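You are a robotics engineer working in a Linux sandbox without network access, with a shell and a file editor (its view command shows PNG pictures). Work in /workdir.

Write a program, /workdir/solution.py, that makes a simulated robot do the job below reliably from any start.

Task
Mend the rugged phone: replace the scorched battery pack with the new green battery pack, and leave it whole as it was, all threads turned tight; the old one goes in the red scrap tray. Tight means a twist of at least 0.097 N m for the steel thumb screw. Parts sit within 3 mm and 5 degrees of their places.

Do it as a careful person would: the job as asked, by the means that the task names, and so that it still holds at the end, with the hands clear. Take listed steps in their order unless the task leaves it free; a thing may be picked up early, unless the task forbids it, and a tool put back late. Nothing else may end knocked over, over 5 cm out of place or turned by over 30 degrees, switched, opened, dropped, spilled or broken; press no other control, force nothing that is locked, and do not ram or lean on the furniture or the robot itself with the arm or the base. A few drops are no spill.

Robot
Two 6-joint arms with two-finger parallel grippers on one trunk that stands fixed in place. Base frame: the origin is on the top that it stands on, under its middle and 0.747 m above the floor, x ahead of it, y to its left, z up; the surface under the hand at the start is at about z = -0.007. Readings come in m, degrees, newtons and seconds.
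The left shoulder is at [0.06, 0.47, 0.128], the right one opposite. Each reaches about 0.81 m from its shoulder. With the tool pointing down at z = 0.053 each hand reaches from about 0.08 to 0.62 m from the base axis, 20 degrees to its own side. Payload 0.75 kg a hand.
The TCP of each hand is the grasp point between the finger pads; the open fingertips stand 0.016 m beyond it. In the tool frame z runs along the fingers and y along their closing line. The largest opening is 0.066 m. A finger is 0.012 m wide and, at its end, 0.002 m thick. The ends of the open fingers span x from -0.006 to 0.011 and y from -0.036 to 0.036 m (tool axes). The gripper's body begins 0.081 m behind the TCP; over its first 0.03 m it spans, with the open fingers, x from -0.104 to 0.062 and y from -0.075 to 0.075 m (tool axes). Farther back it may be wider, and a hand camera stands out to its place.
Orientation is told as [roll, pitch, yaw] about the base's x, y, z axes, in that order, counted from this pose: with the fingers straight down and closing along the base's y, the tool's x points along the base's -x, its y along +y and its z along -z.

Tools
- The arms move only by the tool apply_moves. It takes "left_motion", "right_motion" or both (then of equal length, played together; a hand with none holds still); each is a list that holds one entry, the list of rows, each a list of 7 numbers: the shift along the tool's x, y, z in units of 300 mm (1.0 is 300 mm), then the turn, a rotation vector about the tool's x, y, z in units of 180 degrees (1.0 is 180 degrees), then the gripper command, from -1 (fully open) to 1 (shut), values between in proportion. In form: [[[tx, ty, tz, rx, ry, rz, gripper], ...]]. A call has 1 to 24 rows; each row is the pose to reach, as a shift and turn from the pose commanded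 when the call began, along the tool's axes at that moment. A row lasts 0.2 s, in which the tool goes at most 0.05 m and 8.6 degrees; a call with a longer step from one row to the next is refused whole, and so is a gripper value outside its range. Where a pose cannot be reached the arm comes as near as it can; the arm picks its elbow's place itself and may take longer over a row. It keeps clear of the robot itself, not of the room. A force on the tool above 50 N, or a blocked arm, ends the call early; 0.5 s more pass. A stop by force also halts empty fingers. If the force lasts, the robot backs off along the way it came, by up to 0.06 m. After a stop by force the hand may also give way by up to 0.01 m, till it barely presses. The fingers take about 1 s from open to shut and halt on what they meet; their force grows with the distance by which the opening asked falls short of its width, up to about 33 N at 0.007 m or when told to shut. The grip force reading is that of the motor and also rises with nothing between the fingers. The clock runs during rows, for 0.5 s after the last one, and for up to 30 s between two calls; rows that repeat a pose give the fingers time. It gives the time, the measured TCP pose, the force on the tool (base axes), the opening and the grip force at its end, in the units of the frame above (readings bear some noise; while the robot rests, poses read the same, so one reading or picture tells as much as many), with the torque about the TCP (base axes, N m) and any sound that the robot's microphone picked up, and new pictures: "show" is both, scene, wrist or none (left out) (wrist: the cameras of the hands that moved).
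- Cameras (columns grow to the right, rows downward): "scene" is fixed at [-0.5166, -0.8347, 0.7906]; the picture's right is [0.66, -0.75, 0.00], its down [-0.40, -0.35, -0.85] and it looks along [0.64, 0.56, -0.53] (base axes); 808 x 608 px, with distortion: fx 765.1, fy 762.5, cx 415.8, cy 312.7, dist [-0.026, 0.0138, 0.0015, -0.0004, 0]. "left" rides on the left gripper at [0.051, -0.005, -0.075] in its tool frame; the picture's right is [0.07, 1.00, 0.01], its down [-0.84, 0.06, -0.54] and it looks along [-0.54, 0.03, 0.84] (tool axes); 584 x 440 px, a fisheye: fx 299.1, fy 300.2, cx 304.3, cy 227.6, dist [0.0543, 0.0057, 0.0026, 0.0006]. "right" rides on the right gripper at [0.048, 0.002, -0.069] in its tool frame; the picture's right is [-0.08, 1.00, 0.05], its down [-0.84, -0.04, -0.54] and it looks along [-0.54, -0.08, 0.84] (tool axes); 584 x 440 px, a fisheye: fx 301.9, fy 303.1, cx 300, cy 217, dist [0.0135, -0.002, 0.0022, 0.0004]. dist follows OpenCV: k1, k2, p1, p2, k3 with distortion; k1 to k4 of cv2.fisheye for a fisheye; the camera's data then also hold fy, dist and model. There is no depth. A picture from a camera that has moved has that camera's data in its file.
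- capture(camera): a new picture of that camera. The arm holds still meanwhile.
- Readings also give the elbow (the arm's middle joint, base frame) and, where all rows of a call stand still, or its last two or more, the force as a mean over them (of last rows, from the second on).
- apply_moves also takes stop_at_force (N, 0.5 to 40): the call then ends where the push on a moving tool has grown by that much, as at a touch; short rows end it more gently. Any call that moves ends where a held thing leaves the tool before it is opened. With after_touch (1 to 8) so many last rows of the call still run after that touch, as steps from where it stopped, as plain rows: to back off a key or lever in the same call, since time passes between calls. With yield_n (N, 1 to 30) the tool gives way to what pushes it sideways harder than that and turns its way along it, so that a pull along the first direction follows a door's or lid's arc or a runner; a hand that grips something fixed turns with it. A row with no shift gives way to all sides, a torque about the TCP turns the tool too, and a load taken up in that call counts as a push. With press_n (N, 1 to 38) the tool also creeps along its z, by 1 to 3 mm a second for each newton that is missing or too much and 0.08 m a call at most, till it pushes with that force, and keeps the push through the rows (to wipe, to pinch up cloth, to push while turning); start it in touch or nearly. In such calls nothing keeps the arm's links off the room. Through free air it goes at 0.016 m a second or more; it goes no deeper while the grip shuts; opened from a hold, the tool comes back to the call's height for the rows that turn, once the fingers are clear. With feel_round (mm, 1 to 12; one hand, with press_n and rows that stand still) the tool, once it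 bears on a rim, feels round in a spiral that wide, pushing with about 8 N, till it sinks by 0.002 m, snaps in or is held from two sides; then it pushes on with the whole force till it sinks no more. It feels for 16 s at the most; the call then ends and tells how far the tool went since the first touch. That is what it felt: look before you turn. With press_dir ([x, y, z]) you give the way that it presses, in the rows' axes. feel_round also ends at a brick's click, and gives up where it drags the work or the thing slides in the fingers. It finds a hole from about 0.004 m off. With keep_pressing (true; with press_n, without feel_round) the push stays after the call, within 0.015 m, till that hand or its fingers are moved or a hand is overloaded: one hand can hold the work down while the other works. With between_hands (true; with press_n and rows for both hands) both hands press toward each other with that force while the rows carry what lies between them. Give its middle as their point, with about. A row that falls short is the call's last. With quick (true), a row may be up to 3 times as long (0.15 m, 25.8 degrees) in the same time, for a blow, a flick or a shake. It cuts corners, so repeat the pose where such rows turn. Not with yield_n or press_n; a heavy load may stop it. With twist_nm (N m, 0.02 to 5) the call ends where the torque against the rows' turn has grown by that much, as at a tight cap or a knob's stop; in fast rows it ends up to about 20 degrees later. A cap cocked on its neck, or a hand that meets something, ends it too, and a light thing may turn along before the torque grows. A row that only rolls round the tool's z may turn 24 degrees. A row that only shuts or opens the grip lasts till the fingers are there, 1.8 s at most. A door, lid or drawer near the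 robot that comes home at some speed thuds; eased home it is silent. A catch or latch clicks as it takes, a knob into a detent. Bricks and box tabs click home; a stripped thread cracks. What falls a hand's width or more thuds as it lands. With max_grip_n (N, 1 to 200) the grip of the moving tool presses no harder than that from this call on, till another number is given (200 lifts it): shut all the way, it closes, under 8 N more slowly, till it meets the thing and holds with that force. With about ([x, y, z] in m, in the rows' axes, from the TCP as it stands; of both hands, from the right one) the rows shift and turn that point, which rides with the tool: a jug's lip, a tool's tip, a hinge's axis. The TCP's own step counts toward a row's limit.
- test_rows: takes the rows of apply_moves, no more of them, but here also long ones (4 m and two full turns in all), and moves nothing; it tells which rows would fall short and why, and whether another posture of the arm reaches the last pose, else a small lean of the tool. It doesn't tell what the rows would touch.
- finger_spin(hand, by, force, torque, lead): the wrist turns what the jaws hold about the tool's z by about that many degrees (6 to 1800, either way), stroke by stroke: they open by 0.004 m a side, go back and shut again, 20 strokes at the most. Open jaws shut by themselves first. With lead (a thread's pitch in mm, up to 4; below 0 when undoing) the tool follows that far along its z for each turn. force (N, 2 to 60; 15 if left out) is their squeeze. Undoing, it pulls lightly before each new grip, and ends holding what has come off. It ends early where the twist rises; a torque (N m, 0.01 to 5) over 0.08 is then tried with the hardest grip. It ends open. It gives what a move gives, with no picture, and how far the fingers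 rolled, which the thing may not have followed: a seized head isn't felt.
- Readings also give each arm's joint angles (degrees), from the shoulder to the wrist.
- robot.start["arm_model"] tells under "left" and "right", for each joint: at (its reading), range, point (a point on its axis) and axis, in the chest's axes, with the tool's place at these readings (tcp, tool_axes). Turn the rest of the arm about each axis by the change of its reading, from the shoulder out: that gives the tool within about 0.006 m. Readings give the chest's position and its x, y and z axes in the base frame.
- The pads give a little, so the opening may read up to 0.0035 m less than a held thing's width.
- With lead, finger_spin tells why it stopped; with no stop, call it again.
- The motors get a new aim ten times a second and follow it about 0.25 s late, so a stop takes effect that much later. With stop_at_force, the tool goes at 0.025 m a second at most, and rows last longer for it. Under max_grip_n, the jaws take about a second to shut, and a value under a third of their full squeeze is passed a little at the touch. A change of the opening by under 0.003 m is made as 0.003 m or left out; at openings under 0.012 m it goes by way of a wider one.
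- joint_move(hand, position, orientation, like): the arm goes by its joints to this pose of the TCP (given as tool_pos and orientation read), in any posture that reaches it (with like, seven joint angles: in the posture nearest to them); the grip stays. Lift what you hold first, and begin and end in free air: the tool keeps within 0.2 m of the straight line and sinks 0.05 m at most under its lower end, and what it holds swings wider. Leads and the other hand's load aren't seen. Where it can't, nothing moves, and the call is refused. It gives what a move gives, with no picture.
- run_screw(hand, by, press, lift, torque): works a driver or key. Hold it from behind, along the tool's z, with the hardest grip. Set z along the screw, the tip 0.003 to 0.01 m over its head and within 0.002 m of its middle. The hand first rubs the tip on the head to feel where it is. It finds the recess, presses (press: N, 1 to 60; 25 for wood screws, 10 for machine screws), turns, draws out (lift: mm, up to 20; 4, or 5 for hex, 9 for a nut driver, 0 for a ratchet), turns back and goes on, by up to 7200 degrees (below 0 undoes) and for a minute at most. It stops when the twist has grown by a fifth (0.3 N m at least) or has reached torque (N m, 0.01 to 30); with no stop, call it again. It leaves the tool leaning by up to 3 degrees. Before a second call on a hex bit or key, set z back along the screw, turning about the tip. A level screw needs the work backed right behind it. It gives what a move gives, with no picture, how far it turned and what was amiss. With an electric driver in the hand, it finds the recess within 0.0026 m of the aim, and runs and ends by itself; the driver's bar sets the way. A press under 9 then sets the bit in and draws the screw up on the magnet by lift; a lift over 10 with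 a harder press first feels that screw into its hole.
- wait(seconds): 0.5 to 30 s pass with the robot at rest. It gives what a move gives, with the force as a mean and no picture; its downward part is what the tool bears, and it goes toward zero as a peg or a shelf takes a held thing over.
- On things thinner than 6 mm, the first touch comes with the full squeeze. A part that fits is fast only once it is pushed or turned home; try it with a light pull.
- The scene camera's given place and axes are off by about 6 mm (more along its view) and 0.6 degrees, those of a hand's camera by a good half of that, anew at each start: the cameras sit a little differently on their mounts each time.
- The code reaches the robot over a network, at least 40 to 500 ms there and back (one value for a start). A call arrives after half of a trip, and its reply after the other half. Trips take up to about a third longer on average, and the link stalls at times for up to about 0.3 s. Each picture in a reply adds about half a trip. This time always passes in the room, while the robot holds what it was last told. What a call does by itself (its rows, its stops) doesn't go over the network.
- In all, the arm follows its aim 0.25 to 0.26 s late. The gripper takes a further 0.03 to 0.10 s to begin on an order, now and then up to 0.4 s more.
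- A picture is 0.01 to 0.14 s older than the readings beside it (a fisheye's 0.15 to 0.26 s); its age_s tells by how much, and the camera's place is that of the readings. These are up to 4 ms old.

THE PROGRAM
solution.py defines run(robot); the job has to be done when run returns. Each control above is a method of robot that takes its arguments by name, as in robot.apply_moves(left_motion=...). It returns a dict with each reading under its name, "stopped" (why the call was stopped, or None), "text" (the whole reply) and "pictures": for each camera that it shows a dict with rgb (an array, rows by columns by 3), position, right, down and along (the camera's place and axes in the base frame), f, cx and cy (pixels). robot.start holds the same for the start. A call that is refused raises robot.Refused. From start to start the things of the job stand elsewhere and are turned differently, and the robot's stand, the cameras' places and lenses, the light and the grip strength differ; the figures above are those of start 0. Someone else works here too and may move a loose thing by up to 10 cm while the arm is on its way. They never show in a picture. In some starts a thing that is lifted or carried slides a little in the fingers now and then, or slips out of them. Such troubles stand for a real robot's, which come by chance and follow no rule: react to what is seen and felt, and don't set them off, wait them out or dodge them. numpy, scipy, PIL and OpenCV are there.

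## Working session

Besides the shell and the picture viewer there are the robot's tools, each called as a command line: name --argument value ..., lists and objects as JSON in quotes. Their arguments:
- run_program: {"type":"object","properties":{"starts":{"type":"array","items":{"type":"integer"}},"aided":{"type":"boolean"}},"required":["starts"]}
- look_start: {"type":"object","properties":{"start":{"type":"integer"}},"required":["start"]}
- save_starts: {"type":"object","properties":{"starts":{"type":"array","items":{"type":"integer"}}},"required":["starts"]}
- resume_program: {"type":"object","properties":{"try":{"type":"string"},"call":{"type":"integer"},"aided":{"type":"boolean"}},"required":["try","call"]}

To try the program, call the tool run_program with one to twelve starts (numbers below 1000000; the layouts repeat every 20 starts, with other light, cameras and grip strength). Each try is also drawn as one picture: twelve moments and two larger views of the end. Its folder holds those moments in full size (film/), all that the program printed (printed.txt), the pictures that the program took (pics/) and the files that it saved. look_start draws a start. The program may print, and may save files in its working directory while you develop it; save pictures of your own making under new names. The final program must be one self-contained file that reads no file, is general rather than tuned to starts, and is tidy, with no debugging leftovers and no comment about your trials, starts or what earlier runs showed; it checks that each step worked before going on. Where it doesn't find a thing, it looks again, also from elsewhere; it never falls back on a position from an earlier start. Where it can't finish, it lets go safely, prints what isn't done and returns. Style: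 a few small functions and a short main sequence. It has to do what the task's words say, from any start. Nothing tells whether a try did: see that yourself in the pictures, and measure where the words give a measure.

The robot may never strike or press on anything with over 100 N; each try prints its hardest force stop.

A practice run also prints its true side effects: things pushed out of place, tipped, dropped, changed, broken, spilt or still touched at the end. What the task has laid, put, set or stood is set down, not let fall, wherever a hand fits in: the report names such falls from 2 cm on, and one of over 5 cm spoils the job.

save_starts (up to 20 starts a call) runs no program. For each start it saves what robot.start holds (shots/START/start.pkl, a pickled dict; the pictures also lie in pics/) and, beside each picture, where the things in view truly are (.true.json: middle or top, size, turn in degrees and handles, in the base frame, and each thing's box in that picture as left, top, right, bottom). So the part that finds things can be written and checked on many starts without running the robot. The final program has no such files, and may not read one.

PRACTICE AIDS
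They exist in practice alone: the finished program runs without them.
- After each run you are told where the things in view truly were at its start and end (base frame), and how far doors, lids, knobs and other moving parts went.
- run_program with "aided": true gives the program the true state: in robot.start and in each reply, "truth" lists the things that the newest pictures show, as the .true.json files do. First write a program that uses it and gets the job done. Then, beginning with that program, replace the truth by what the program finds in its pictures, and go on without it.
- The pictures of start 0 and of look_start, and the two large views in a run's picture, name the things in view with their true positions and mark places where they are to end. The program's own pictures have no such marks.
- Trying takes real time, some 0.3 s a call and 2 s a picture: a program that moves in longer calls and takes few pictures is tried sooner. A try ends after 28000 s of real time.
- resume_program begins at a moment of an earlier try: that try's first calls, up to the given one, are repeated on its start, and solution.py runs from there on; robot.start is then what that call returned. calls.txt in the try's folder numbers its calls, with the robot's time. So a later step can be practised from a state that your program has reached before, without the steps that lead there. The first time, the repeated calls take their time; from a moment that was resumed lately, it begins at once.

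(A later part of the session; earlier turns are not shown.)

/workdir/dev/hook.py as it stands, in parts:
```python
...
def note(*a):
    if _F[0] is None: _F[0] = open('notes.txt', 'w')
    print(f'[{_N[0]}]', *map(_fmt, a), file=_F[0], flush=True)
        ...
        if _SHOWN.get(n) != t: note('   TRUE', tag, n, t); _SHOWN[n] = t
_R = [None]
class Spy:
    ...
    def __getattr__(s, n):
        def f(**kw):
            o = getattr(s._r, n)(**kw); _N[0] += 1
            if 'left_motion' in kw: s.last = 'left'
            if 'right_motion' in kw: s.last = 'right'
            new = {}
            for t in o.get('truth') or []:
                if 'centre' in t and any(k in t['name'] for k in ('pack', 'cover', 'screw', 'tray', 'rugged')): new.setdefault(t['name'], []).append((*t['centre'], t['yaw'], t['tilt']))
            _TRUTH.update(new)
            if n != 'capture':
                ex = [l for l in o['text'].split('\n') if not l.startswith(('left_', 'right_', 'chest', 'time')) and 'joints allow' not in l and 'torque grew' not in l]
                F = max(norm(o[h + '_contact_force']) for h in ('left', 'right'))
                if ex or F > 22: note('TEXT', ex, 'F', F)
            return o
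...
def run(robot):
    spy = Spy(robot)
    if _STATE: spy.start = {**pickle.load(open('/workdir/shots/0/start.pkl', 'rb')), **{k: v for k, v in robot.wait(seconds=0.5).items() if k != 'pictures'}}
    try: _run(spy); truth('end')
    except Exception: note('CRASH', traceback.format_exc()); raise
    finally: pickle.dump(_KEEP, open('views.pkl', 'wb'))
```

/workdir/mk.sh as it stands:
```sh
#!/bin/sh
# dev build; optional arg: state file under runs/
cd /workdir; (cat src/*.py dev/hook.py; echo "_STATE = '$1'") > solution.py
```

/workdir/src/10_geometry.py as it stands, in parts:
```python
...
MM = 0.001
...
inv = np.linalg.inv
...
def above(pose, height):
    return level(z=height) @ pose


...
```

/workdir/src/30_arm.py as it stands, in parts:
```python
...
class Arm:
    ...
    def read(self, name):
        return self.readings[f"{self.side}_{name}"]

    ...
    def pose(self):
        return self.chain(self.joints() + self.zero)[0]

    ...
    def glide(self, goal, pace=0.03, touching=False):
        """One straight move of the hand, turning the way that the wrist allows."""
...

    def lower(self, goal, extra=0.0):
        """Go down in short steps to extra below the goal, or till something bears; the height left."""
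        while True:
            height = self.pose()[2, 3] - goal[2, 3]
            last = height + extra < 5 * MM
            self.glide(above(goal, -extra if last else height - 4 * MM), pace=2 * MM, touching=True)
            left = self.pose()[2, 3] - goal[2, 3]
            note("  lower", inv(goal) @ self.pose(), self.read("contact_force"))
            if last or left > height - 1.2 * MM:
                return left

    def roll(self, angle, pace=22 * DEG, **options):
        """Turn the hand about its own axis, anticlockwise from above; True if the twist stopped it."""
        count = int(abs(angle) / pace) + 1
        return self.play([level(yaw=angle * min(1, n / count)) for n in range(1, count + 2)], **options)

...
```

```bash
cd /workdir && cut -c1-190 runs/016_start0/notes.txt | grep -v '  lower' | head -170
```

```text
[6] fingers left <-5.9 -1.3 8.1|0.1 -0.0 -0.4> 0.9057
[12] fingers right <-2.6 0.7 -1.4|0.1 -0.1 0.1> 0.9467
[14] see cover <324.4 -170.7 17.0|2.7 -2.2 82.5> score 0.5585 share 0.974
[16] see cover <320.4 -172.4 20.9|2.5 -1.2 82.1> score 0.6862 share 0.9842
[16] cal <334.3 -181.3 21.4|0.0 0.0 82.6> 1 [ 0.  0.  0.  0. -0. -0.] [ 0.   -0.02 -0.03 -2.78 -0.38  0.02] 0.3151
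[18] see cover <333.6 -179.7 22.2|0.1 0.1 82.8> score 0.6701 share 0.9843
[18] cal <334.0 -181.4 26.3|0.0 0.0 83.5> 0.9755 [-0.  0. -0.  0.  0. -0.] [-0.    0.01 -0.   -2.78 -0.51 -0.73] 0.3468
[20] see cover <333.8 -181.5 26.5|0.2 -0.2 83.4> score 0.7205 share 0.9752
[20] cal <334.2 -181.8 26.2|0.0 0.0 83.5> 0.9765 [0. 0. 0. 0. 0. 0.] [ 0.    0.01 -0.01 -2.85 -0.48 -0.79] 0.3528
[22] see cover <333.2 -181.0 26.2|-0.0 -0.1 83.7> score 0.7022 share 0.9838
[22] cal <333.8 -181.6 26.1|0.0 0.0 83.5> 0.9766 [-0.  0.  0. -0.  0. -0.] [-0.    0.02 -0.   -2.82 -0.47 -0.73] 0.4149
[24] see cover <333.8 -181.1 25.8|0.1 -0.2 83.7> score 0.7256 share 0.9781
[24] cal <333.9 -181.6 25.6|0.0 0.0 83.4> 0.9762 [-0. -0. -0.  0. -0. -0.] [-0.    0.06  0.05 -2.86 -0.55 -0.54] 0.4326
[27] see cover <345.2 -169.9 18.5|-3.9 -2.3 87.7> score 0.5573 share 0.959
[27] cal <328.0 -176.9 24.8|0.0 0.0 85.1> 0.9734 [-1.54 -0.32 -0.26  4.49  0.33 -2.99] [ 1.06  0.09  0.25 -2.84 -0.76 -1.16] 0.7035
[29] see cover <327.3 -176.4 24.7|-0.3 -0.2 85.1> score 0.5219 share 0.9783
[29] cal <328.1 -176.9 24.8|0.0 0.0 85.0> 0.9741 [-1.7  -0.33 -0.26  4.65  0.31 -3.21] [ 1.05  0.09  0.23 -2.84 -0.75 -1.1 ] 0.6894
[31] see cover <328.2 -176.8 24.3|0.0 -0.0 84.7> score 0.4959 share 0.959
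[31] cal <328.2 -177.0 24.7|0.0 0.0 85.0> 0.9747 [-1.69 -0.34 -0.27  4.66  0.32 -3.13] [ 1.03  0.09  0.23 -2.84 -0.74 -1.1 ] 0.6677
[34] see cover <328.2 -175.9 23.0|0.0 -0.2 85.2> score 0.5386 share 0.9952
[34] cal <328.3 -176.9 24.8|0.0 0.0 85.1> 0.9776 [-1.67 -0.43 -0.29  4.65  0.42 -3.04] [ 1.02  0.04  0.18 -2.84 -0.65 -1.24] 0.6908
[36] see cover <328.8 -176.3 25.7|-0.2 -0.2 85.4> score 0.5189 share 0.9783
[36] cal <327.8 -176.7 25.3|0.0 0.0 85.3> 0.9754 [-1.6  -0.43 -0.28  4.69  0.4  -2.82] [ 1.1   0.02  0.18 -2.84 -0.63 -1.34] 0.7017
[38] see new pack <298.5 -14.1 -5.1|-0.8 0.5 137.7> score 0.823 share 1
[41] see scrap tray <101.5 -137.5 21.1|0.0 0.0 166.0> score 0.2429 share 1
[43] see scrap tray <409.0 -14.5 21.1|0.0 0.0 14.0> score 0.244 share 1
[45] see scrap tray <289.0 -413.5 21.1|0.0 0.0 94.0> score 0.6198 share 1
[45] === next ['undo the screws'] t 62.4
[47] see cover <327.6 -175.9 25.4|-0.2 -0.0 85.3> score 0.662 share 0.9833
[49] see cover <327.4 -175.6 25.2|-0.0 -0.1 85.4> score 0.6534 share 0.9812
[59] stroke 1 inf <0.7 -1.0 -0.8|-0.2 0.2 116.6> -0.07 0.0151
[64] stroke 1 inf <0.9 -0.3 -0.2|-0.3 0.1 117.0> -0.07 0.0148
[71] stroke 1 inf <0.7 -0.5 -0.0|-0.2 0.1 117.6> 0.01 0.0148
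[76] stroke 1 inf <0.8 -0.1 0.6|0.0 0.0 116.9> -0.06 0.0151
[81] stroke 1 inf <0.7 0.0 1.0|0.1 -0.1 116.3> -0.08 0.0148
[85] stroke 1 inf <0.7 -0.4 1.4|0.1 -0.0 117.2> -0.07 0.0148
[91] stroke 1 inf <0.4 0.4 0.4|0.1 -0.1 116.8> -0.07 0.0151
[95] stroke 1 inf <0.2 0.3 0.6|0.2 -0.1 117.0> -0.09 0.0148
[99] stroke 1 inf <-0.3 0.5 1.0|0.1 -0.2 117.3> -0.11 0.0148
[103] stroke 1 inf <0.2 -0.1 1.2|0.1 -0.0 117.1> -0.08 0.0151
[107] stroke 1 inf <0.8 -0.7 1.4|-0.1 0.2 117.2> -0.07 0.0148
[112] stroke 1 inf <0.5 -0.5 -1.6|-0.1 0.2 116.0> -0.07 0.0148
[118] stroke 1 inf <0.2 0.3 -1.2|0.0 0.2 117.7> -0.06 0.0151
[125] stroke 1 inf <0.5 0.8 1.1|0.1 -0.4 116.9> -0.07 0.0148
[131] stroke 1 inf <0.1 0.1 0.7|0.2 -0.2 117.1> -0.04 0.0148
[138] pull <-51.1 0.1 3.8|0.1 0.0 -0.3> 0.9679 28.99
[140] pull <-50.4 -0.6 8.6|0.2 0.2 -0.2> 0.9553 33.58
[140]    TRUE pulled new green battery pack [(0.296, 0.003, -0.001, -43.0, 0)]
[140]    TRUE pulled yellow battery cover [(0.327, -0.174, 0.02, -95.0, 0)]
[140]    TRUE pulled steel thumb screw [(0.332, -0.123, 0.023, 157.0, 0), (0.324, -0.225, 0.031, 69.0, 0)]
[140]    TRUE pulled red scrap tray [(0.287, -0.411, 0.007, -88.0, 0)]
[140]    TRUE pulled rugged phone [(0.328, -0.163, 0.008, -95.0, 0)]
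[145]    TRUE left screw yellow battery cover [(0.328, -0.173, 0.02, -94.0, 0)]
[145]    TRUE left screw steel thumb screw [(0.332, -0.122, 0.023, 157.0, 0), (0.323, -0.225, 0.027, 69.0, 0)]
[145]    TRUE left screw rugged phone [(0.328, -0.162, 0.008, -95.0, 0)]
[147] see cover <328.6 -175.6 25.9|-0.1 -0.1 85.8> score 0.4447 share 0.991
[149] see cover <328.7 -175.5 25.7|-0.2 -0.1 85.9> score 0.4333 share 0.9839
[159] stroke 1 inf <0.7 -0.6 0.3|-0.1 0.2 125.4> -0.09 0.0148
[163] stroke 1 inf <-0.0 -0.1 -0.3|-0.1 -0.1 125.6> -0.09 0.0151
[167] stroke 1 inf <-0.0 -0.1 -0.8|-0.0 -0.1 125.8> -0.03 0.0151
[174] stroke 1 inf <0.1 0.4 -0.4|-0.1 0.1 125.9> -0.07 0.0148
[178] stroke 1 inf <1.0 0.0 -0.1|-0.2 0.3 125.6> -0.09 0.0148
[185] stroke 1 inf <0.6 0.0 0.2|0.0 0.1 126.1> -0.05 0.0151
[190] stroke 1 inf <0.2 1.2 0.5|0.3 0.1 124.7> -0.15 0.0148
[195] stroke 1 inf <0.0 0.6 0.7|0.5 0.3 124.6> -0.1 0.0148
[199] stroke 1 inf <0.3 -0.2 0.8|0.5 0.4 125.7> -0.08 0.0151
[203] stroke 1 inf <0.3 -0.6 1.0|0.5 0.5 125.7> -0.03 0.0148
[207] stroke 1 inf <-0.1 0.3 1.1|0.5 0.2 125.6> -0.11 0.0148
[211] stroke 1 inf <0.0 0.3 1.3|0.5 0.3 125.6> -0.1 0.0151
[219] stroke 1 inf <0.5 0.5 0.8|0.1 0.1 125.2> -0.11 0.0148
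[223] stroke 1 inf <0.8 -0.2 0.9|-0.0 0.2 125.6> -0.12 0.0148
[227] stroke 1 inf <0.4 0.6 0.6|-0.0 0.1 125.5> -0.09 0.0148
[231] pull <52.7 -0.2 4.1|-0.2 -0.1 0.6> 0.968 30.2
[233] pull <52.1 0.3 6.9|0.0 0.1 0.6> 0.9689 33.09
[233]    TRUE pulled yellow battery cover [(0.328, -0.173, 0.02, -95.0, 0)]
[233]    TRUE pulled steel thumb screw [(0.332, -0.123, 0.03, 22.0, 0), (0.323, -0.226, 0.027, 69.0, 0)]
[238]    TRUE left screw yellow battery cover [(0.327, -0.175, 0.02, -95.0, 0)]
[238]    TRUE left screw steel thumb screw [(0.331, -0.123, 0.027, 20.0, 0), (0.323, -0.225, 0.027, 71.0, 0)]
[238] === next ['take the cover off'] t 362.3
[240] see cover <328.3 -177.6 25.3|-0.0 0.3 85.5> score 0.7069 share 0.9862
[246] place cover <196.0 -268.7 3.8|0.0 0.0 85.3> 5.96e-08
[250] see cover <327.8 -176.7 25.6|-0.2 -0.1 85.6> score 0.6488 share 0.9798
[252] see cover <327.8 -176.5 25.6|-0.1 -0.2 85.7> score 0.6575 share 0.9832
[261] see cover <327.7 -176.4 25.5|-0.1 -0.2 85.7> score 0.6478 share 0.9874
[265] see cover <327.6 -176.6 25.9|-0.1 -0.3 85.6> score 0.6352 share 0.9895
[265] grasp <0.1 -0.5 0.8|0.0 -0.0 0.1>
[268]    TRUE picked yellow battery cover [(0.328, -0.175, 0.035, -95.0, 0)]
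[268]    TRUE picked steel thumb screw [(0.331, -0.122, 0.037, 20.0, 0), (0.322, -0.225, 0.038, 71.0, 0)]
[272] see cover <196.1 -269.4 36.9|-0.1 -0.1 85.4> score 0.6161 share 0.9647
[272] hold <0.1 -0.1 6.5|-0.1 -0.3 -0.0>
[282]    TRUE released yellow battery cover [(0.196, -0.265, -0.002, -95.0, 0)]
[282]    TRUE released steel thumb screw [(0.199, -0.214, 0.005, 19.0, 0), (0.19, -0.316, 0.005, 70.0, 0)]
[282]    TRUE released scorched battery pack [(0.327, -0.174, 0.016, -95.0, 0)]
[282] === next ['put the scorched pack in the tray'] t 414.1
[285] see scrap tray <288.0 -416.0 21.1|0.0 0.0 90.0> score 0.9377 share 1
[287] see scorched pack <329.0 -176.4 22.6|-0.3 1.8 85.0> score 0.5968 share 1
[287] scrapped? <239.6 -41.0 1.5|-0.3 1.8 -5.0>
[291] see scorched pack <328.5 -175.7 21.9|-0.4 0.2 85.1> score 0.6584 share 1
[293] see scorched pack <328.3 -175.5 22.5|-0.2 0.5 85.3> score 0.6322 share 0.9741
[298] see scorched pack <328.2 -175.2 22.1|0.2 0.1 85.2> score 0.6027 share 0.8966
[298] grasp <-0.4 -0.2 0.5|-0.0 -0.1 -0.0>
[301]    TRUE picked rugged phone [(0.328, -0.163, 0.008, -95.0, 0)]
[301]    TRUE picked scorched battery pack [(0.328, -0.174, 0.032, -95.0, 0)]
[304] see scorched pack <286.4 -431.7 52.8|0.1 0.4 90.8> score 0.6957 share 0.8065
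[304] hold <0.1 -0.3 6.8|0.3 1.5 0.5>
[304] see scrap tray <287.0 -414.0 21.1|0.0 0.0 94.0> score 0.4194 share 1
[307] see scorched pack <287.0 -414.4 42.6|-0.4 -2.4 93.8> score 0.678 share 0.9468
[307] hold <0.0 -0.0 5.3|-0.2 -0.9 0.2>
[317]    TRUE released scorched battery pack [(0.286, -0.412, 0.003, -87.0, 0)]
[320] see scrap tray <287.5 -415.0 21.1|0.0 0.0 90.0> score 0.7168 share 1
[322] see scorched pack <287.2 -414.0 2.7|-0.7 0.5 93.3> score 0.7104 share 1
[322] scrapped? <1.0 0.3 -18.4|-0.7 0.5 3.3>
[322] === next ['fit the new pack'] t 461.7
[324] see new pack <296.3 2.9 4.2|-0.4 1.4 137.1> score 0.7766 share 1
[324] ink 8.673 -0.9028
[327] phone <328.0 -176.5 14.5|-0.1 -0.2 85.3> 0.9882
[329] phone <327.8 -176.2 14.7|-0.0 -0.2 85.4> 0.9276
[330] phone <327.8 -176.1 15.1|-0.0 -0.2 85.4> 0.9276
[335] see new pack <296.6 1.8 5.7|-0.4 -0.1 137.4> score 0.8324 share 1
[335] ink 11.15 2.516
[337] see new pack <296.1 2.1 6.1|-0.5 -0.1 137.4> score 0.8101 share 1
[337] ink 10.47 -1.537
[340] see new pack <295.9 2.5 6.2|-0.4 -0.2 137.3> score 0.8059 share 1
[340] ink 9.74 -0.7651
[344] see new pack <296.2 3.2 6.4|-0.6 0.2 137.4> score 0.7734 share 0.9737
[344] ink 10.32 -0.7545
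[344] grasp <-0.2 1.1 -1.7|0.3 -0.1 -0.2>
[347]    TRUE picked new green battery pack [(0.296, 0.002, 0.01, -43.0, 1)]
[351] see new pack <328.0 -176.3 39.4|-0.2 0.3 85.5> score 0.6906 share 1
[351] hold <-0.0 -0.0 7.2|-0.4 0.6 0.3>
[351] aim <-0.1 -0.1 16.5|0.0 0.5 0.1> 0.9094
[353] see new pack <327.7 -176.6 32.3|-0.2 0.3 85.3> score 0.6915 share 0.9457
[353] hold <-0.1 -0.1 7.4|-0.3 0.7 0.3>
[353] aim <-0.3 0.1 9.2|-0.2 0.5 -0.1> 0.9394
[357] see new pack <327.8 -175.1 23.4|-0.2 -0.9 85.0> score 0.6897 share 0.9348
[357] hold <-0.2 -0.0 7.5|-0.4 0.5 0.2>
[357] aim <1.0 -0.0 0.7|0.0 -0.3 -0.5> 0.783
[357]    TRUE lowered new green battery pack [(0.327, -0.174, 0.017, -95.0, 1)]
[361]    TRUE released new green battery pack [(0.327, -0.174, 0.016, -95.0, 0)]
[364] see new pack <328.9 -177.1 24.0|-0.4 1.5 84.9> score 0.8361 share 1
[364] ink 8.341 -1.674
[364] phone <328.7 -177.4 14.8|-0.2 -0.2 85.1> 0.9839
[364] seated? <0.3 -0.2 1.4|-0.2 1.7 -0.3>
[364] === next ['put the cover on'] t 511.8
[366] see cover <197.6 -268.1 3.0|-0.1 -0.0 84.8> score 0.7545 share 0.9843
[368] phone <328.5 -176.7 15.1|-0.1 -0.2 85.3> 0.9714
[370] phone <327.7 -176.2 15.1|-0.1 -0.2 85.3> 0.9281
[373] phone <327.6 -176.5 15.2|-0.0 -0.2 85.4> 0.9545
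[378] see cover <197.1 -267.1 3.6|-0.1 -0.2 85.0> score 0.707 share 0.9798
[380] see cover <196.6 -266.9 3.6|-0.0 -0.4 85.0> score 0.7093 share 0.9812
[385] see cover <196.8 -266.7 4.0|-0.0 -0.4 85.0> score 0.6925 share 0.9895
[385] grasp <-0.2 0.2 0.3|0.1 -0.0 -0.0>
[388]    TRUE picked yellow battery cover [(0.197, -0.263, 0.017, -95.0, 0)]
[388]    TRUE picked steel thumb screw [(0.201, -0.212, 0.02, 19.0, 0), (0.191, -0.315, 0.019, 70.0, 0)]
[392] see cover <326.8 -175.8 44.3|0.3 -0.4 85.4> score 0.6751 share 0.9757
[392] hold <0.5 -0.1 7.1|-0.0 -0.4 -0.0>
[392] aim <0.9 1.0 18.0|0.4 -0.3 0.1> 0.9536
[396] see cover <328.6 -175.9 37.8|-0.5 -0.6 85.5> score 0.6437 share 0.9624
[396] hold <0.5 -0.1 7.2|-0.2 -0.4 -0.1>
[396] aim <0.7 -1.0 12.0|-0.4 -0.4 0.2> 0.9492
[398] see cover <328.0 -176.8 37.9|-0.3 -0.2 85.1> score 0.64 share 0.9071
[398] hold <0.4 -0.1 7.2|-0.1 -0.4 -0.1>
[398] aim <-0.6 -0.3 12.1|-0.0 0.1 -0.2> 0.9319
[402] see cover <327.9 -175.5 37.9|-0.1 -0.6 85.9> score 0.6428 share 0.9071
[402] hold <0.4 -0.1 7.2|-0.0 -0.3 -0.0>
[402] aim <1.1 -0.1 12.1|0.1 -0.3 0.7> 0.9463
[406] see cover <327.0 -177.6 37.8|0.1 -0.0 85.4> score 0.6383 share 0.9338
[406] hold <0.5 -0.1 7.1|0.0 -0.4 0.0>
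[406] aim <-1.2 0.7 12.0|0.3 0.2 0.1> 0.8848
[409] see cover <328.3 -176.3 38.2|-0.0 -0.0 85.4> score 0.6445 share 0.9093
```

View /workdir/runs/016_start0/film.png

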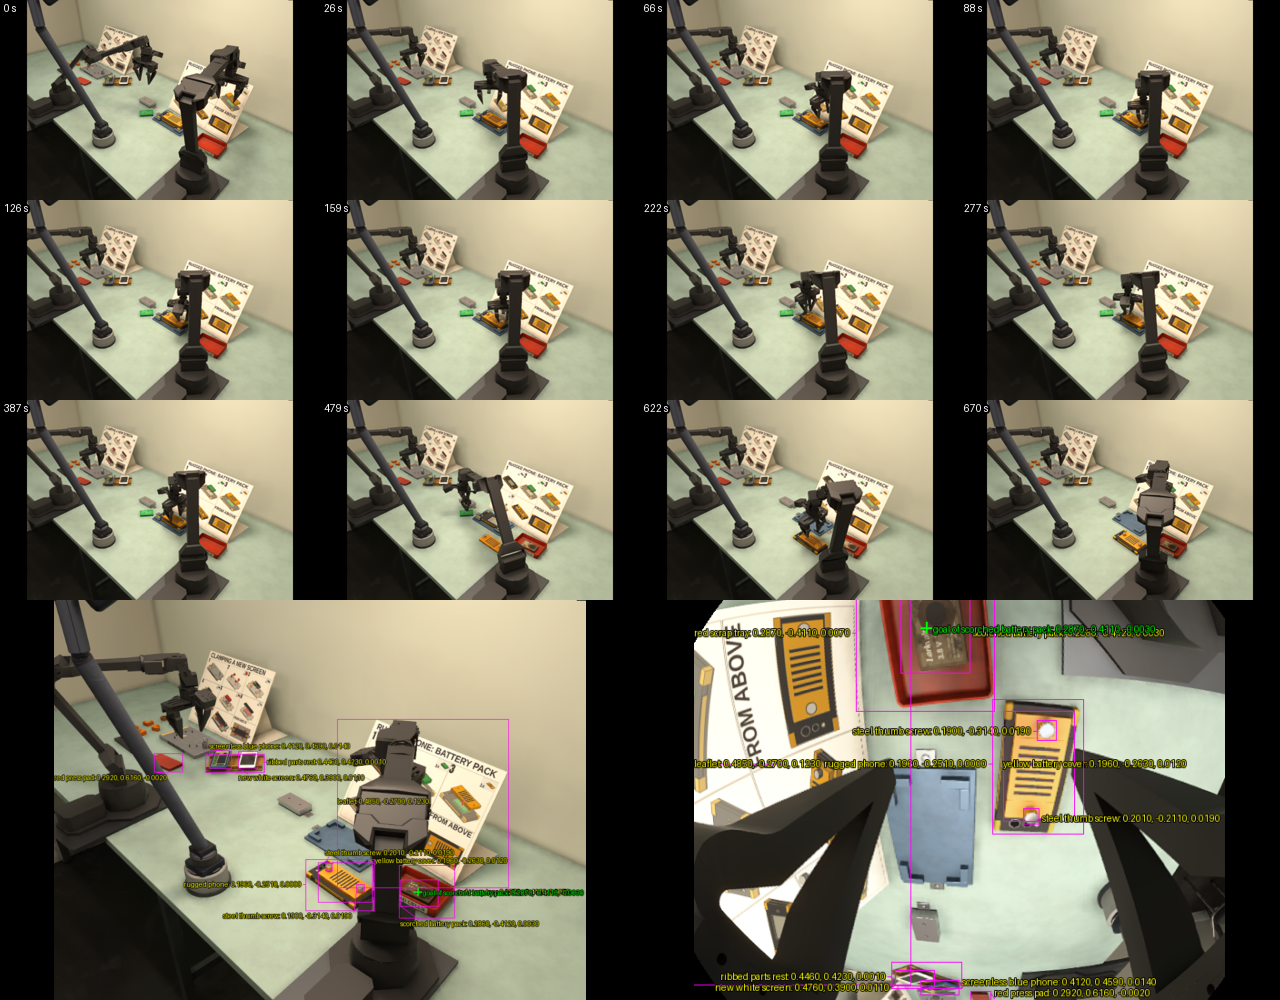

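```bash
cd /workdir && cat > n.sh <<'E'
#!/bin/sh
# n.sh run from to [grep -v pattern]
awk -v a=$2 -v b=$3 '{n=substr($1,2)+0} n>=a && n<=b' /workdir/runs/$1/notes.txt | grep -vE "${4:-zzzz}" | sed 's/steel thumb //; s/yellow battery //; s/ battery pack//; s/rugged //; s/red scrap //' | cut -c1-170
E
chmod +x n.sh; ./n.sh 016_start0 409 480 'see |hold'
```

```text
[409] aim <0.2 -0.5 12.5|0.1 0.3 0.1> 0.9353
[410]   lower <-0.7 0.3 8.4|-0.2 -0.0 0.2> [0.3, 0.4, 2.1]
[411]   lower <1.8 -0.6 6.3|-0.2 -0.5 0.2> [-0.7, -0.9, 0.9]
[412]   lower <0.2 0.6 2.8|-0.1 -0.3 0.1> [1.4, 1.0, 2.2]
[413]   lower <0.9 -0.3 2.3|-0.2 -0.4 0.1> [-4.3, -4.4, 4.8]
[414] aim <0.8 -0.5 1.7|-0.6 -1.3 -0.2> 0.6321
[414]    TRUE lowered new green [(0.327, -0.173, 0.016, -95.0, 0)]
[414]    TRUE lowered cover [(0.327, -0.173, 0.021, -95.0, 2)]
[414]    TRUE lowered screw [(0.331, -0.122, 0.027, 19.0, 0), (0.322, -0.225, 0.027, 72.0, 0)]
[414]    TRUE lowered phone [(0.328, -0.162, 0.008, -95.0, 0)]
[416] aim <-0.2 -0.8 10.8|1.5 -0.5 -0.4> 0.4131
[417]   lower <0.1 -1.1 7.0|0.0 0.1 0.1> [0.6, -0.9, -0.3]
[418]   lower <0.0 -1.2 3.9|-0.2 -0.0 0.2> [1.5, 0.8, 0.8]
[419]   lower <1.2 -2.0 1.4|-0.4 -0.3 0.1> [2.2, 1.2, 4.5]
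[420] aim <1.3 -0.7 2.2|-1.9 -0.5 0.4> 0.734
[420]    TRUE lowered cover [(0.328, -0.173, 0.022, -95.0, 2)]
[420]    TRUE lowered screw [(0.331, -0.122, 0.027, 19.0, 0), (0.323, -0.225, 0.027, 72.0, 0)]
[422] aim <1.4 -2.8 10.7|0.5 0.1 -0.3> 0.5099
[426] aim <-0.3 -2.8 11.8|2.1 0.4 -0.3> 0.428
[430] aim <-3.7 -3.7 13.0|2.0 -0.6 0.0> 0.4827
[434] aim <-5.5 -2.5 13.2|-0.6 -0.7 0.4> 0.6474
[438] aim <-6.2 -4.0 11.8|1.5 0.7 -0.1> 0.5119
[440] TEXT [] F 22.84
[441] TEXT [] F 30.08
[442] aim <-4.0 -2.6 10.9|-2.3 0.9 -0.6> 0.5419
[443] TEXT [] F 39.53
[444] TEXT [] F 43.18
[445] TEXT [] F 38.65
[446] aim <-2.8 -1.7 10.8|-0.1 1.1 -0.2> 0.4524
[447] TEXT [] F 32.38
[448] TEXT [] F 34.68
[449] TEXT [] F 39.32
[450] aim <-6.1 -5.7 11.6|3.7 3.3 -0.4> 0.4302
[451] TEXT [] F 37.79
[452] TEXT ['stops so far: 1', 'stopped in row 2 (right hand): the arm was blocked; the commanded pose is now the measured one'] F 2.112
[452] TROUBLE stopped in row 2 (right hand): the arm was blocked; the commanded pose is now the measured one
[453]    TRUE trouble new green [(0.325, -0.172, 0.023, -95.0, 4)]
[453]    TRUE trouble cover [(0.325, -0.171, 0.03, -96.0, 8)]
[453]    TRUE trouble screw [(0.33, -0.121, 0.031, 19.0, 4), (0.32, -0.224, 0.035, 70.0, 4)]
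[453]    TRUE trouble phone [(0.327, -0.162, 0.013, -95.0, 4)]
[454] TEXT ['stops so far: 1'] F 1.609
[455] TEXT ['stops so far: 1'] F 2.071
[456] TEXT ['stops so far: 1'] F 6.686
[457] TEXT ['stops so far: 1'] F 6.354
[458] TEXT ['stops so far: 1'] F 1.217
[460] TEXT ['stops so far: 1'] F 3.755
[461] TEXT ['stops so far: 1'] F 8.562
[461]   lower <2.0 -0.7 13.4|-0.2 -0.3 -0.3> [-0.7, -1.5, 8.4]
[462] TEXT ['stops so far: 1'] F 17.76
[462]   lower <2.0 -0.6 13.3|-0.1 -0.3 -0.3> [-2.3, -3.3, 17.3]
[463] TEXT ['stops so far: 1'] F 21.82
[463]   lower <1.9 -0.2 17.1|-0.1 -0.2 0.0> [-1.0, -3.6, 21.5]
[464] TEXT ['stops so far: 1'] F 9.324
[465] TEXT ['stops so far: 1'] F 4.072
[466] TEXT ['stops so far: 1'] F 3.817
[467]    TRUE released new green [(0.195, -0.262, 0.008, -96.0, 0)]
[467]    TRUE released cover [(0.196, -0.263, 0.012, -96.0, 0)]
[467]    TRUE released screw [(0.201, -0.211, 0.019, 18.0, 0), (0.19, -0.314, 0.019, 70.0, 0)]
[467]    TRUE released phone [(0.196, -0.251, 0.0, -96.0, 0)]
[468] TEXT ['stops so far: 1'] F 3.476
[469] TEXT ['stops so far: 1'] F 3.276
[470] TEXT ['stops so far: 1'] F 3.838
[472] TEXT ['stops so far: 1'] F 5.9
[473] phone <325.6 -173.0 14.6|-8.0 -0.3 85.1> 0.09554
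[473] TROUBLE the phone is not in its place
[475] TEXT ['stops so far: 1'] F 6.663
[476] TEXT ['stops so far: 1'] F 4.106
[477] TEXT ['stops so far: 1'] F 4.528
[478] TEXT ['stops so far: 1'] F 5.375
[480] TEXT ['stops so far: 1'] F 6.214
```

```bash
cd /workdir && sed -i "s/and 'torque grew' not in l/and 'torque grew' not in l and 'stops so far' not in l/" dev/hook.py; grep -nE 'TROUBLE|===' runs/016_start1/notes.txt runs/016_start2/notes.txt | cut -c1-150
```

```text
runs/016_start1/notes.txt:28:[44] === next ['undo the screws'] t 65.6
runs/016_start1/notes.txt:63:[174] TROUBLE the fingers did not get round the screw
runs/016_start1/notes.txt:118:[376] === next ['take the cover off'] t 591
runs/016_start1/notes.txt:140:[411] === next ['put the scorched pack in the tray'] t 636.7
runs/016_start1/notes.txt:167:[452] === next ['fit the new pack'] t 688.3
runs/016_start1/notes.txt:260:[570] === next ['put the cover on'] t 829.9
runs/016_start1/notes.txt:275:[593] TROUBLE stopped in row 12 (right hand): the held thing left the tool; the commanded pose is now the measured one
runs/016_start1/notes.txt:321:[653] === next ['tighten the screws'] t 931.1
runs/016_start1/notes.txt:366:[745] TROUBLE the fingers did not get round the screw
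runs/016_start1/notes.txt:439:[933] === next [] t 1372
runs/016_start2/notes.txt:29:[46] === next ['undo the screws'] t 72.2
runs/016_start2/notes.txt:66:[162] TROUBLE the fingers did not get round the screw
runs/016_start2/notes.txt:117:[411] === next ['take the cover off'] t 653.2
runs/016_start2/notes.txt:141:[449] === next ['put the scorched pack in the tray'] t 710.2
runs/016_start2/notes.txt:168:[488] === next ['fit the new pack'] t 761.5
runs/016_start2/notes.txt:208:[559] TROUBLE stopped in row 7 (right hand): the held thing left the tool; the commanded pose is now the measured one
runs/016_start2/notes.txt:242:[607] TROUBLE the new pack does not sit right
runs/016_start2/notes.txt:290:[682] TROUBLE stopped in row 3 (right hand): the held thing left the tool; the commanded pose is now the measured one
runs/016_start2/notes.txt:350:[771] TROUBLE the new pack does not sit right
runs/016_start2/notes.txt:430:[895] TROUBLE the new pack does not sit right
```

```bash
cd /workdir && ./n.sh 016_start1 165 190 'TEXT'; echo ...; ./n.sh 016_start1 452 760 'TEXT|see |hold|ink'
```

```text
[165] see cover <278.6 -122.2 28.3|0.0 -0.1 89.0> score 0.3775 share 0.9824
[167] see cover <278.5 -122.3 28.5|-0.1 -0.0 89.0> score 0.3583 share 0.9735
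[171]   lower <0.4 -0.2 12.1|-0.0 -0.1 0.1> [-0.9, -1.3, 1.8]
[172]   lower <1.1 -0.7 9.2|-0.0 -0.1 0.1> [-0.4, -1.3, 2.2]
[173]   lower <1.6 -0.7 6.1|-0.0 -0.1 0.1> [0.9, 0.6, 2.2]
[174]   lower <2.0 -0.9 5.1|-0.1 -0.2 0.1> [0.4, 0.2, 1.6]
[174] TROUBLE the fingers did not get round the screw
[180] see cover <280.2 -121.0 28.9|-0.2 -0.1 88.9> score 0.6836 share 0.9833
[182] see cover <279.8 -120.9 29.1|-0.1 -0.2 88.9> score 0.6839 share 0.9791
[185]   lower <-0.3 1.4 10.1|0.1 -0.2 0.2> [0.1, 0.3, 3.4]
[186]   lower <0.9 -0.1 5.9|-0.0 -0.3 0.2> [-0.5, -1.4, 2.0]
[187]   lower <-1.0 1.4 1.3|-0.0 -0.3 0.3> [1.3, 0.2, 2.2]
[188]   lower <-0.5 0.4 0.3|-0.0 -0.1 0.4> [-2.9, -5.3, -0.4]
...
[452] scrapped? <2.7 -3.9 -11.5|-0.3 1.0 0.1>
[452] === next ['fit the new pack'] t 688.3
[461] place new pack <164.0 -12.0 6.4|0.0 0.0 90.0> 0
[471]   lower <0.5 -0.9 5.9|-0.2 -0.2 -0.1> [-2.4, 3.1, 1.3]
[472]   lower <-1.4 0.4 1.2|0.0 0.3 -0.0> [-1.1, 0.7, 2.4]
[473]   lower <-0.6 0.0 -0.2|0.0 0.2 -0.0> [-1.7, 3.2, 1.1]
[474] grasp <-0.8 0.1 -0.1|0.0 0.2 0.0>
[477]    TRUE picked new green [(0.209, 0.092, 0.017, -54.0, 1)]
[483]   lower <-0.6 0.3 10.8|0.1 0.4 -0.2> [0.3, -1.7, 1.2]
[484]   lower <-0.4 -0.1 6.9|0.0 0.6 0.1> [0.1, -0.7, 1.4]
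[485]   lower <-0.5 -0.0 3.9|0.1 0.2 0.0> [0.9, -4.7, -0.3]
[486]   lower <-0.6 -0.5 -0.1|-0.1 0.5 0.1> [0.3, 2.9, 2.9]
[487]   lower <-0.6 -0.4 -0.1|-0.0 0.5 -0.1> [-1.3, 4.5, 0.9]
[491]    TRUE released new green [(0.172, -0.012, 0.003, -90.0, 0)]
[498] phone <278.6 -122.6 17.4|-0.1 -0.2 89.0> 0.9825
[500] phone <278.5 -122.9 17.9|-0.1 -0.2 89.0> 0.9802
[501] phone <278.5 -122.9 17.9|-0.1 -0.3 89.0> 0.9802
[518]   lower <-0.2 -0.4 4.9|-0.2 0.0 -0.0> [-0.6, -3.1, 0.2]
[519]   lower <0.7 -0.5 1.9|-0.2 -0.1 0.0> [-0.9, -0.2, 1.5]
[520] grasp <0.6 -0.5 2.0|-0.2 -0.1 -0.0>
[523]    TRUE picked new green [(0.173, -0.012, 0.017, -90.0, 0)]
[527] aim <-1.4 -0.3 14.1|-0.2 0.1 -0.0> 0.9092
[531] aim <0.4 -0.4 8.7|0.0 -0.2 -0.1> 0.948
[532]   lower <-1.7 0.4 4.3|0.1 0.4 -0.0> [0.7, -0.5, 0.3]
[533]   lower <-1.1 0.3 2.7|0.0 0.1 -0.0> [0.6, -0.6, 5.1]
[534]   lower <-1.1 0.3 2.3|0.0 0.2 0.1> [-1.9, -3.8, 5.9]
[535] aim <-0.5 0.4 1.9|-0.6 3.6 -0.2> 0.9085
[535]    TRUE lowered new green [(0.286, -0.126, 0.023, -91.0, 3)]
[537] aim <-1.5 0.8 7.8|-0.3 4.0 -0.1> 0.9478
[541] aim <-0.3 1.5 8.1|0.2 0.1 -0.1> 0.9323
[545] aim <0.7 -0.4 8.4|-0.1 -0.1 0.0> 0.9151
[549] aim <0.6 0.8 8.3|0.1 -0.1 -0.2> 0.9266
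[551] aim <-0.6 0.2 8.3|-0.1 0.1 0.0> 0.9294
[552]   lower <1.9 -0.9 6.6|-0.4 -0.6 0.1> [-0.9, 0.0, 1.4]
[553]   lower <1.2 -1.4 5.8|-0.4 -0.4 0.1> [-0.9, -1.2, 0.9]
[554] aim <1.1 -1.2 6.2|-0.3 -0.1 0.0> 0.9023
[554]    TRUE lowered new green [(0.287, -0.124, 0.027, -91.0, 1)]
[556] aim <1.9 -2.0 10.4|-0.2 -0.6 0.1> 0.9338
[560] aim <-0.4 -0.5 8.1|-0.2 -0.1 -0.0> 0.924
[561]   lower <0.8 0.5 3.9|0.3 -0.1 -0.4> [-0.8, -0.6, -0.2]
[562]   lower <1.3 0.5 0.5|0.1 -0.4 -0.4> [-0.9, -0.9, 2.1]
[563] aim <1.1 0.8 0.9|-0.1 -0.1 -0.5> 0.8236
[563]    TRUE lowered new green [(0.285, -0.124, 0.022, -91.0, 1)]
[567]    TRUE released new green [(0.285, -0.124, 0.021, -91.0, 0)]
[570] phone <278.8 -122.0 17.2|-0.1 -0.2 88.9> 0.9941
[570] seated? <0.3 0.5 1.8|-0.2 0.7 -0.3>
[570] === next ['put the cover on'] t 829.9
[574] phone <278.8 -122.5 17.5|-0.1 -0.2 89.1> 0.9741
[576] phone <278.3 -122.9 17.8|-0.1 -0.2 89.0> 0.9806
[577] phone <278.4 -122.6 18.1|-0.1 -0.3 89.0> 0.9806
[585]   lower <0.1 0.3 9.1|0.0 0.0 -0.2> [-0.3, 0.6, 2.6]
[586]   lower <0.5 0.3 4.1|0.2 0.1 -0.1> [-1.4, 1.1, 3.3]
[587]   lower <0.2 -0.5 -0.4|0.2 0.0 -0.0> [-0.8, 0.4, 2.9]
[588] grasp <0.3 -0.5 -0.5|0.2 0.0 -0.0>
[591]    TRUE picked cover [(0.148, -0.235, 0.019, -91.0, 0)]
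[591]    TRUE picked screw [(0.148, -0.181, 0.022, 144.0, 0), (0.146, -0.291, 0.021, -17.0, 0)]
[593] TROUBLE stopped in row 12 (right hand): the held thing left the tool; the commanded pose is now the measured one
[594]    TRUE trouble cover [(0.21, -0.185, 0.012, -91.0, 21)]
[594]    TRUE trouble screw [(0.208, -0.131, 0.015, 135.0, 21), (0.207, -0.239, 0.015, -17.0, 21)]
[603] phone <278.7 -122.4 17.5|-0.1 -0.2 89.0> 0.9826
[605] phone <278.6 -122.7 18.0|-0.1 -0.2 88.9> 0.9712
[606] phone <278.6 -122.7 18.0|-0.2 -0.2 88.9> 0.9806
[618]   lower <0.9 0.1 5.3|0.0 -0.1 0.5> [-0.3, 0.7, 2.3]
[619]   lower <-0.0 1.8 0.4|-0.1 -0.1 0.8> [0.0, 0.6, 3.1]
[620] grasp <0.1 2.0 0.1|-0.2 -0.2 0.8>
[623]    TRUE picked cover [(0.209, -0.185, 0.03, -90.0, 21)]
[623]    TRUE picked screw [(0.207, -0.131, 0.032, 134.0, 21), (0.206, -0.239, 0.032, -17.0, 21)]
[626] aim <2.1 3.9 14.4|0.9 0.0 0.2> 0.681
[628] aim <0.1 1.0 12.7|-0.0 0.7 0.2> 0.6705
[632] aim <-0.1 0.7 12.7|-0.1 0.8 0.0> 0.6802
[636] aim <-1.7 0.9 12.7|0.0 1.2 -0.0> 0.6882
[640] aim <-1.0 0.8 12.7|0.0 1.0 -0.0> 0.6805
[642] aim <0.6 -0.2 12.6|-0.3 0.5 0.0> 0.6805
[643]   lower <-0.2 -0.4 8.4|-0.0 0.4 0.0> [0.1, 1.1, 3.2]
[644]   lower <-0.2 0.1 2.8|0.2 0.4 -0.0> [-0.6, -0.3, 1.7]
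[645]   lower <0.5 -0.2 -0.0|0.0 0.1 -0.0> [-0.5, 0.3, 5.8]
[646] aim <0.3 -0.1 -0.3|-0.2 0.2 -0.1> 0.6619
[646]    TRUE lowered new green [(0.286, -0.124, 0.021, -91.0, 0)]
[646]    TRUE lowered cover [(0.286, -0.124, 0.025, -91.0, 0)]
[646]    TRUE lowered screw [(0.287, -0.069, 0.032, 141.0, 0), (0.285, -0.179, 0.032, -16.0, 0)]
[653] phone <279.0 -122.1 17.5|0.0 -0.1 89.1> 0.991
[653] seated? <0.1 0.2 -0.4|-0.2 0.1 -0.1>
[653] === next ['tighten the screws'] t 931.1
[660]   lower <-0.0 0.7 11.5|0.0 -0.1 0.1> [-0.7, 1.3, 2.5]
[661]   lower <-0.5 0.8 7.2|0.0 -0.1 0.1> [-0.6, 1.0, 1.8]
[662]   lower <-0.0 0.6 3.1|0.1 0.1 0.1> [-0.6, 0.2, 2.4]
[663]   lower <-0.1 0.6 -0.0|0.1 0.1 0.1> [-0.4, 0.9, 1.8]
[669] stroke -1 inf <1.3 -0.5 -0.3|-0.1 -0.6 -35.4> 0.12 0.0159
[673] stroke -1 inf <-0.8 0.3 0.1|-0.2 -0.1 -35.6> 0.12 0.0159
[677] stroke -1 inf <0.2 -0.6 0.6|-0.2 -0.2 -35.2> 0.1 0.0159
[681] stroke -1 inf <0.4 -1.0 0.4|-0.2 -0.3 -35.4> 0.12 0.0159
[685] pull <-54.0 0.2 3.5|-0.3 -0.1 -0.5> 0.9609 33.24
[687] pull <-54.4 0.0 4.2|0.1 -0.9 -0.6> 0.9567 36.44
[687]    TRUE pulled new green [(0.285, -0.124, 0.023, -91.0, 1)]
[687]    TRUE pulled cover [(0.286, -0.124, 0.027, -91.0, 1)]
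[687]    TRUE pulled screw [(0.287, -0.069, 0.032, 141.0, 1), (0.285, -0.178, 0.033, 69.0, 1)]
[687]    TRUE pulled phone [(0.286, -0.112, 0.013, -91.0, 1)]
[692]    TRUE left screw new green [(0.285, -0.125, 0.021, -91.0, 0)]
[692]    TRUE left screw cover [(0.286, -0.125, 0.025, -91.0, 0)]
[692]    TRUE left screw screw [(0.287, -0.07, 0.032, 141.0, 0), (0.285, -0.179, 0.03, 69.0, 0)]
[692]    TRUE left screw phone [(0.286, -0.112, 0.012, -91.0, 0)]
[699]   lower <0.1 0.7 11.1|-0.1 -0.0 -0.0> [1.2, 0.1, 1.8]
[700]   lower <-0.5 0.9 7.9|-0.0 -0.0 -0.0> [0.1, 0.4, 2.5]
[701]   lower <-0.5 1.0 4.5|0.2 0.3 0.0> [-1.8, -2.7, 1.1]
[702]   lower <-1.3 0.9 -0.1|0.2 0.5 0.0> [0.2, -1.1, 1.5]
[707] stroke -1 inf <0.4 0.4 0.7|-0.3 -0.1 -27.1> 0.08 0.0159
[714] stroke -1 inf <0.9 0.1 -0.1|-0.6 -0.4 -27.2> 0.1 0.0159
[718] stroke -1 inf <1.1 0.1 0.6|-0.5 -0.3 -27.5> 0.07 0.0159
[723] stroke -1 inf <0.6 0.6 1.7|-0.5 -0.1 -26.2> 0.09 0.0159
[728] pull <54.9 -0.3 3.5|-0.0 0.1 -0.1> 0.9492 32.39
[730] pull <54.8 -0.3 3.7|0.2 0.8 -0.2> 0.9438 34.39
[730]    TRUE pulled new green [(0.286, -0.124, 0.022, -91.0, 1)]
[730]    TRUE pulled cover [(0.285, -0.124, 0.026, -91.0, 1)]
[730]    TRUE pulled screw [(0.287, -0.069, 0.032, -133.0, 1), (0.285, -0.179, 0.031, 69.0, 1)]
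[730]    TRUE pulled phone [(0.286, -0.111, 0.013, -91.0, 1)]
[735]    TRUE left screw new green [(0.286, -0.124, 0.021, -91.0, 0)]
[735]    TRUE left screw cover [(0.285, -0.124, 0.025, -91.0, 0)]
[735]    TRUE left screw screw [(0.287, -0.069, 0.03, -133.0, 0), (0.285, -0.178, 0.03, 69.0, 0)]
[735]    TRUE left screw phone [(0.286, -0.111, 0.012, -91.0, 0)]
[744]   lower <0.7 -0.4 11.6|0.1 0.3 -0.1> [0.4, -1.6, 1.2]
[745]   lower <2.3 -1.4 10.4|-0.1 -0.3 0.0> [1.8, 3.8, 0.4]
[745] TROUBLE the fingers did not get round the screw
[756]   lower <0.8 0.3 9.9|-0.1 -0.1 -0.1> [-1.3, 0.4, 2.7]
[757]   lower <0.7 -0.3 5.7|-0.1 -0.0 -0.1> [0.0, 0.9, 2.5]
[758]   lower <0.1 -0.4 1.7|-0.1 -0.0 0.3> [0.4, 0.3, 2.5]
[759]   lower <0.2 -0.4 -1.0|-0.0 -0.1 0.3> [0.2, -0.3, 2.8]
```

```bash
cd /workdir && ./n.sh 016_start2 550 771 'TEXT|see |hold|ink|lower <|phone <'
```

```text
[557] grasp <-0.7 -0.4 -0.6|-0.1 0.0 0.0>
[559] TROUBLE stopped in row 7 (right hand): the held thing left the tool; the commanded pose is now the measured one
[560]    TRUE trouble new green [(0.192, -0.001, 0.006, -179.0, 0)]
[588] grasp <1.4 0.2 0.9|0.1 -0.3 -0.0>
[591]    TRUE picked new green [(0.192, -0.003, 0.018, -179.0, 0)]
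[595] aim <-1.0 0.6 14.9|-0.5 0.7 0.1> 0.8986
[597] aim <0.5 -0.1 8.8|0.6 0.2 0.0> 0.919
[600] aim <0.5 -0.3 0.7|0.2 0.9 0.3> 0.8474
[600]    TRUE lowered new green [(0.368, -0.034, 0.025, -94.0, 0)]
[607] seated? <-0.4 -0.5 3.6|0.2 2.2 0.1>
[607] TROUBLE the new pack does not sit right
[612] seated? <-0.3 -0.5 3.4|0.3 2.3 0.2>
[618] place new pack <188.0 0.0 11.6|0.0 0.0 0.0> 0
[629] grasp <0.0 0.0 -1.8|-0.1 -0.2 -0.2>
[632]    TRUE picked new green [(0.367, -0.035, 0.034, -94.0, 0)]
[646]    TRUE released new green [(0.192, 0.0, 0.006, -179.0, 0)]
[674] grasp <-0.5 1.4 1.0|0.5 -0.0 -0.0>
[677]    TRUE picked new green [(0.192, 0.003, 0.017, -180.0, 0)]
[681] aim <-1.4 -0.5 10.2|-0.4 4.4 -0.2> 0.9155
[682] TROUBLE stopped in row 3 (right hand): the held thing left the tool; the commanded pose is now the measured one
[683]    TRUE trouble new green [(0.366, -0.034, 0.025, -94.0, 0)]
[683]    TRUE trouble phone [(0.367, -0.021, 0.015, -94.0, 0)]
[690] seated? <0.0 0.4 3.1|0.8 2.2 0.2>
[696] place new pack <188.0 0.0 11.6|0.0 0.0 0.0> 0
[707] grasp <-0.3 -0.0 -1.0|0.1 0.1 0.1>
[710]    TRUE picked new green [(0.365, -0.035, 0.034, -94.0, 1)]
[723]    TRUE released new green [(0.193, 0.0, 0.006, -179.0, 0)]
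[749] grasp <-1.1 0.5 -1.0|0.5 0.1 -0.1>
[752]    TRUE picked new green [(0.191, 0.0, 0.017, -179.0, 1)]
[756] aim <-1.5 0.5 17.3|-0.5 0.2 0.1> 0.9092
[760] aim <0.3 -0.4 8.1|-0.0 0.2 0.2> 0.9326
[764] aim <1.7 -0.3 0.2|0.0 0.9 0.3> 0.7935
[764]    TRUE lowered new green [(0.367, -0.033, 0.025, -94.0, 0)]
[771] seated? <0.6 -0.3 3.4|0.1 2.0 0.1>
[771] TROUBLE the new pack does not sit right
```

```bash
cd /workdir && head -5 runs/016_start2/calls.txt | cut -c1-300; ls runs/016_start2 | head -30; python - <<'E'
p='dev/hook.py'; s=open(p).read()
s=s.replace("            new = {}\n","            _LOG.append((n, kw, {k: v for k, v in o.items() if k not in ('pictures', 'truth', 'text')}))\n            new = {}\n")
s=s.replace("_R = [None]","_R = [None]; _LOG = []")
s=s.replace("finally: pickle.dump(_KEEP, open('views.pkl', 'wb'))","finally: pickle.dump(_KEEP, open('views.pkl', 'wb')); pickle.dump(({**spy.start, 'truth': None}, _LOG), open('log.pkl', 'wb'))")
open(p,'w').write(s)
p='src/30_arm.py'; s=open(p).read()
a=s.index("    def lower("); b=s.index("    def roll(")
s=s[:a]+'''    def lower(self, goal, extra=0.0):
        """Go down in short steps to extra below the goal, or till something bears; the height left."""
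        left = self.pose()[2, 3] - goal[2, 3]
        for height in np.linspace(left, -extra, int(abs(left + extra) / (5 * MM)) + 2)[1:]:
            self.glide(above(goal, height), pace=2 * MM, touching=True)
            left = self.pose()[2, 3] - goal[2, 3]
            note("  lower", inv(goal) @ self.pose(), self.read("contact_force"))
            if left > height + 7 * MM:
                break
        return left

'''+s[b:]
open(p,'w').write(s)
E
du -sh runs; df -h /workdir | tail -1; ./mk.sh
```

```text
1 4.1 s apply_moves
2 8.2 s apply_moves
3 9.7 s apply_moves
4 9.9 s capture
5 12.0 s apply_moves
bare420.png
bare497.png
bare618.png
bare696.png
bare782.png
calls.txt
film
film.png
notes.txt
pics
printed.txt
solution.py
state411.pkl
state449.pkl
state46.pkl
state488.pkl
views.pkl
791M	runs
/dev/vda        252G  2.3G   79G   3% /
```

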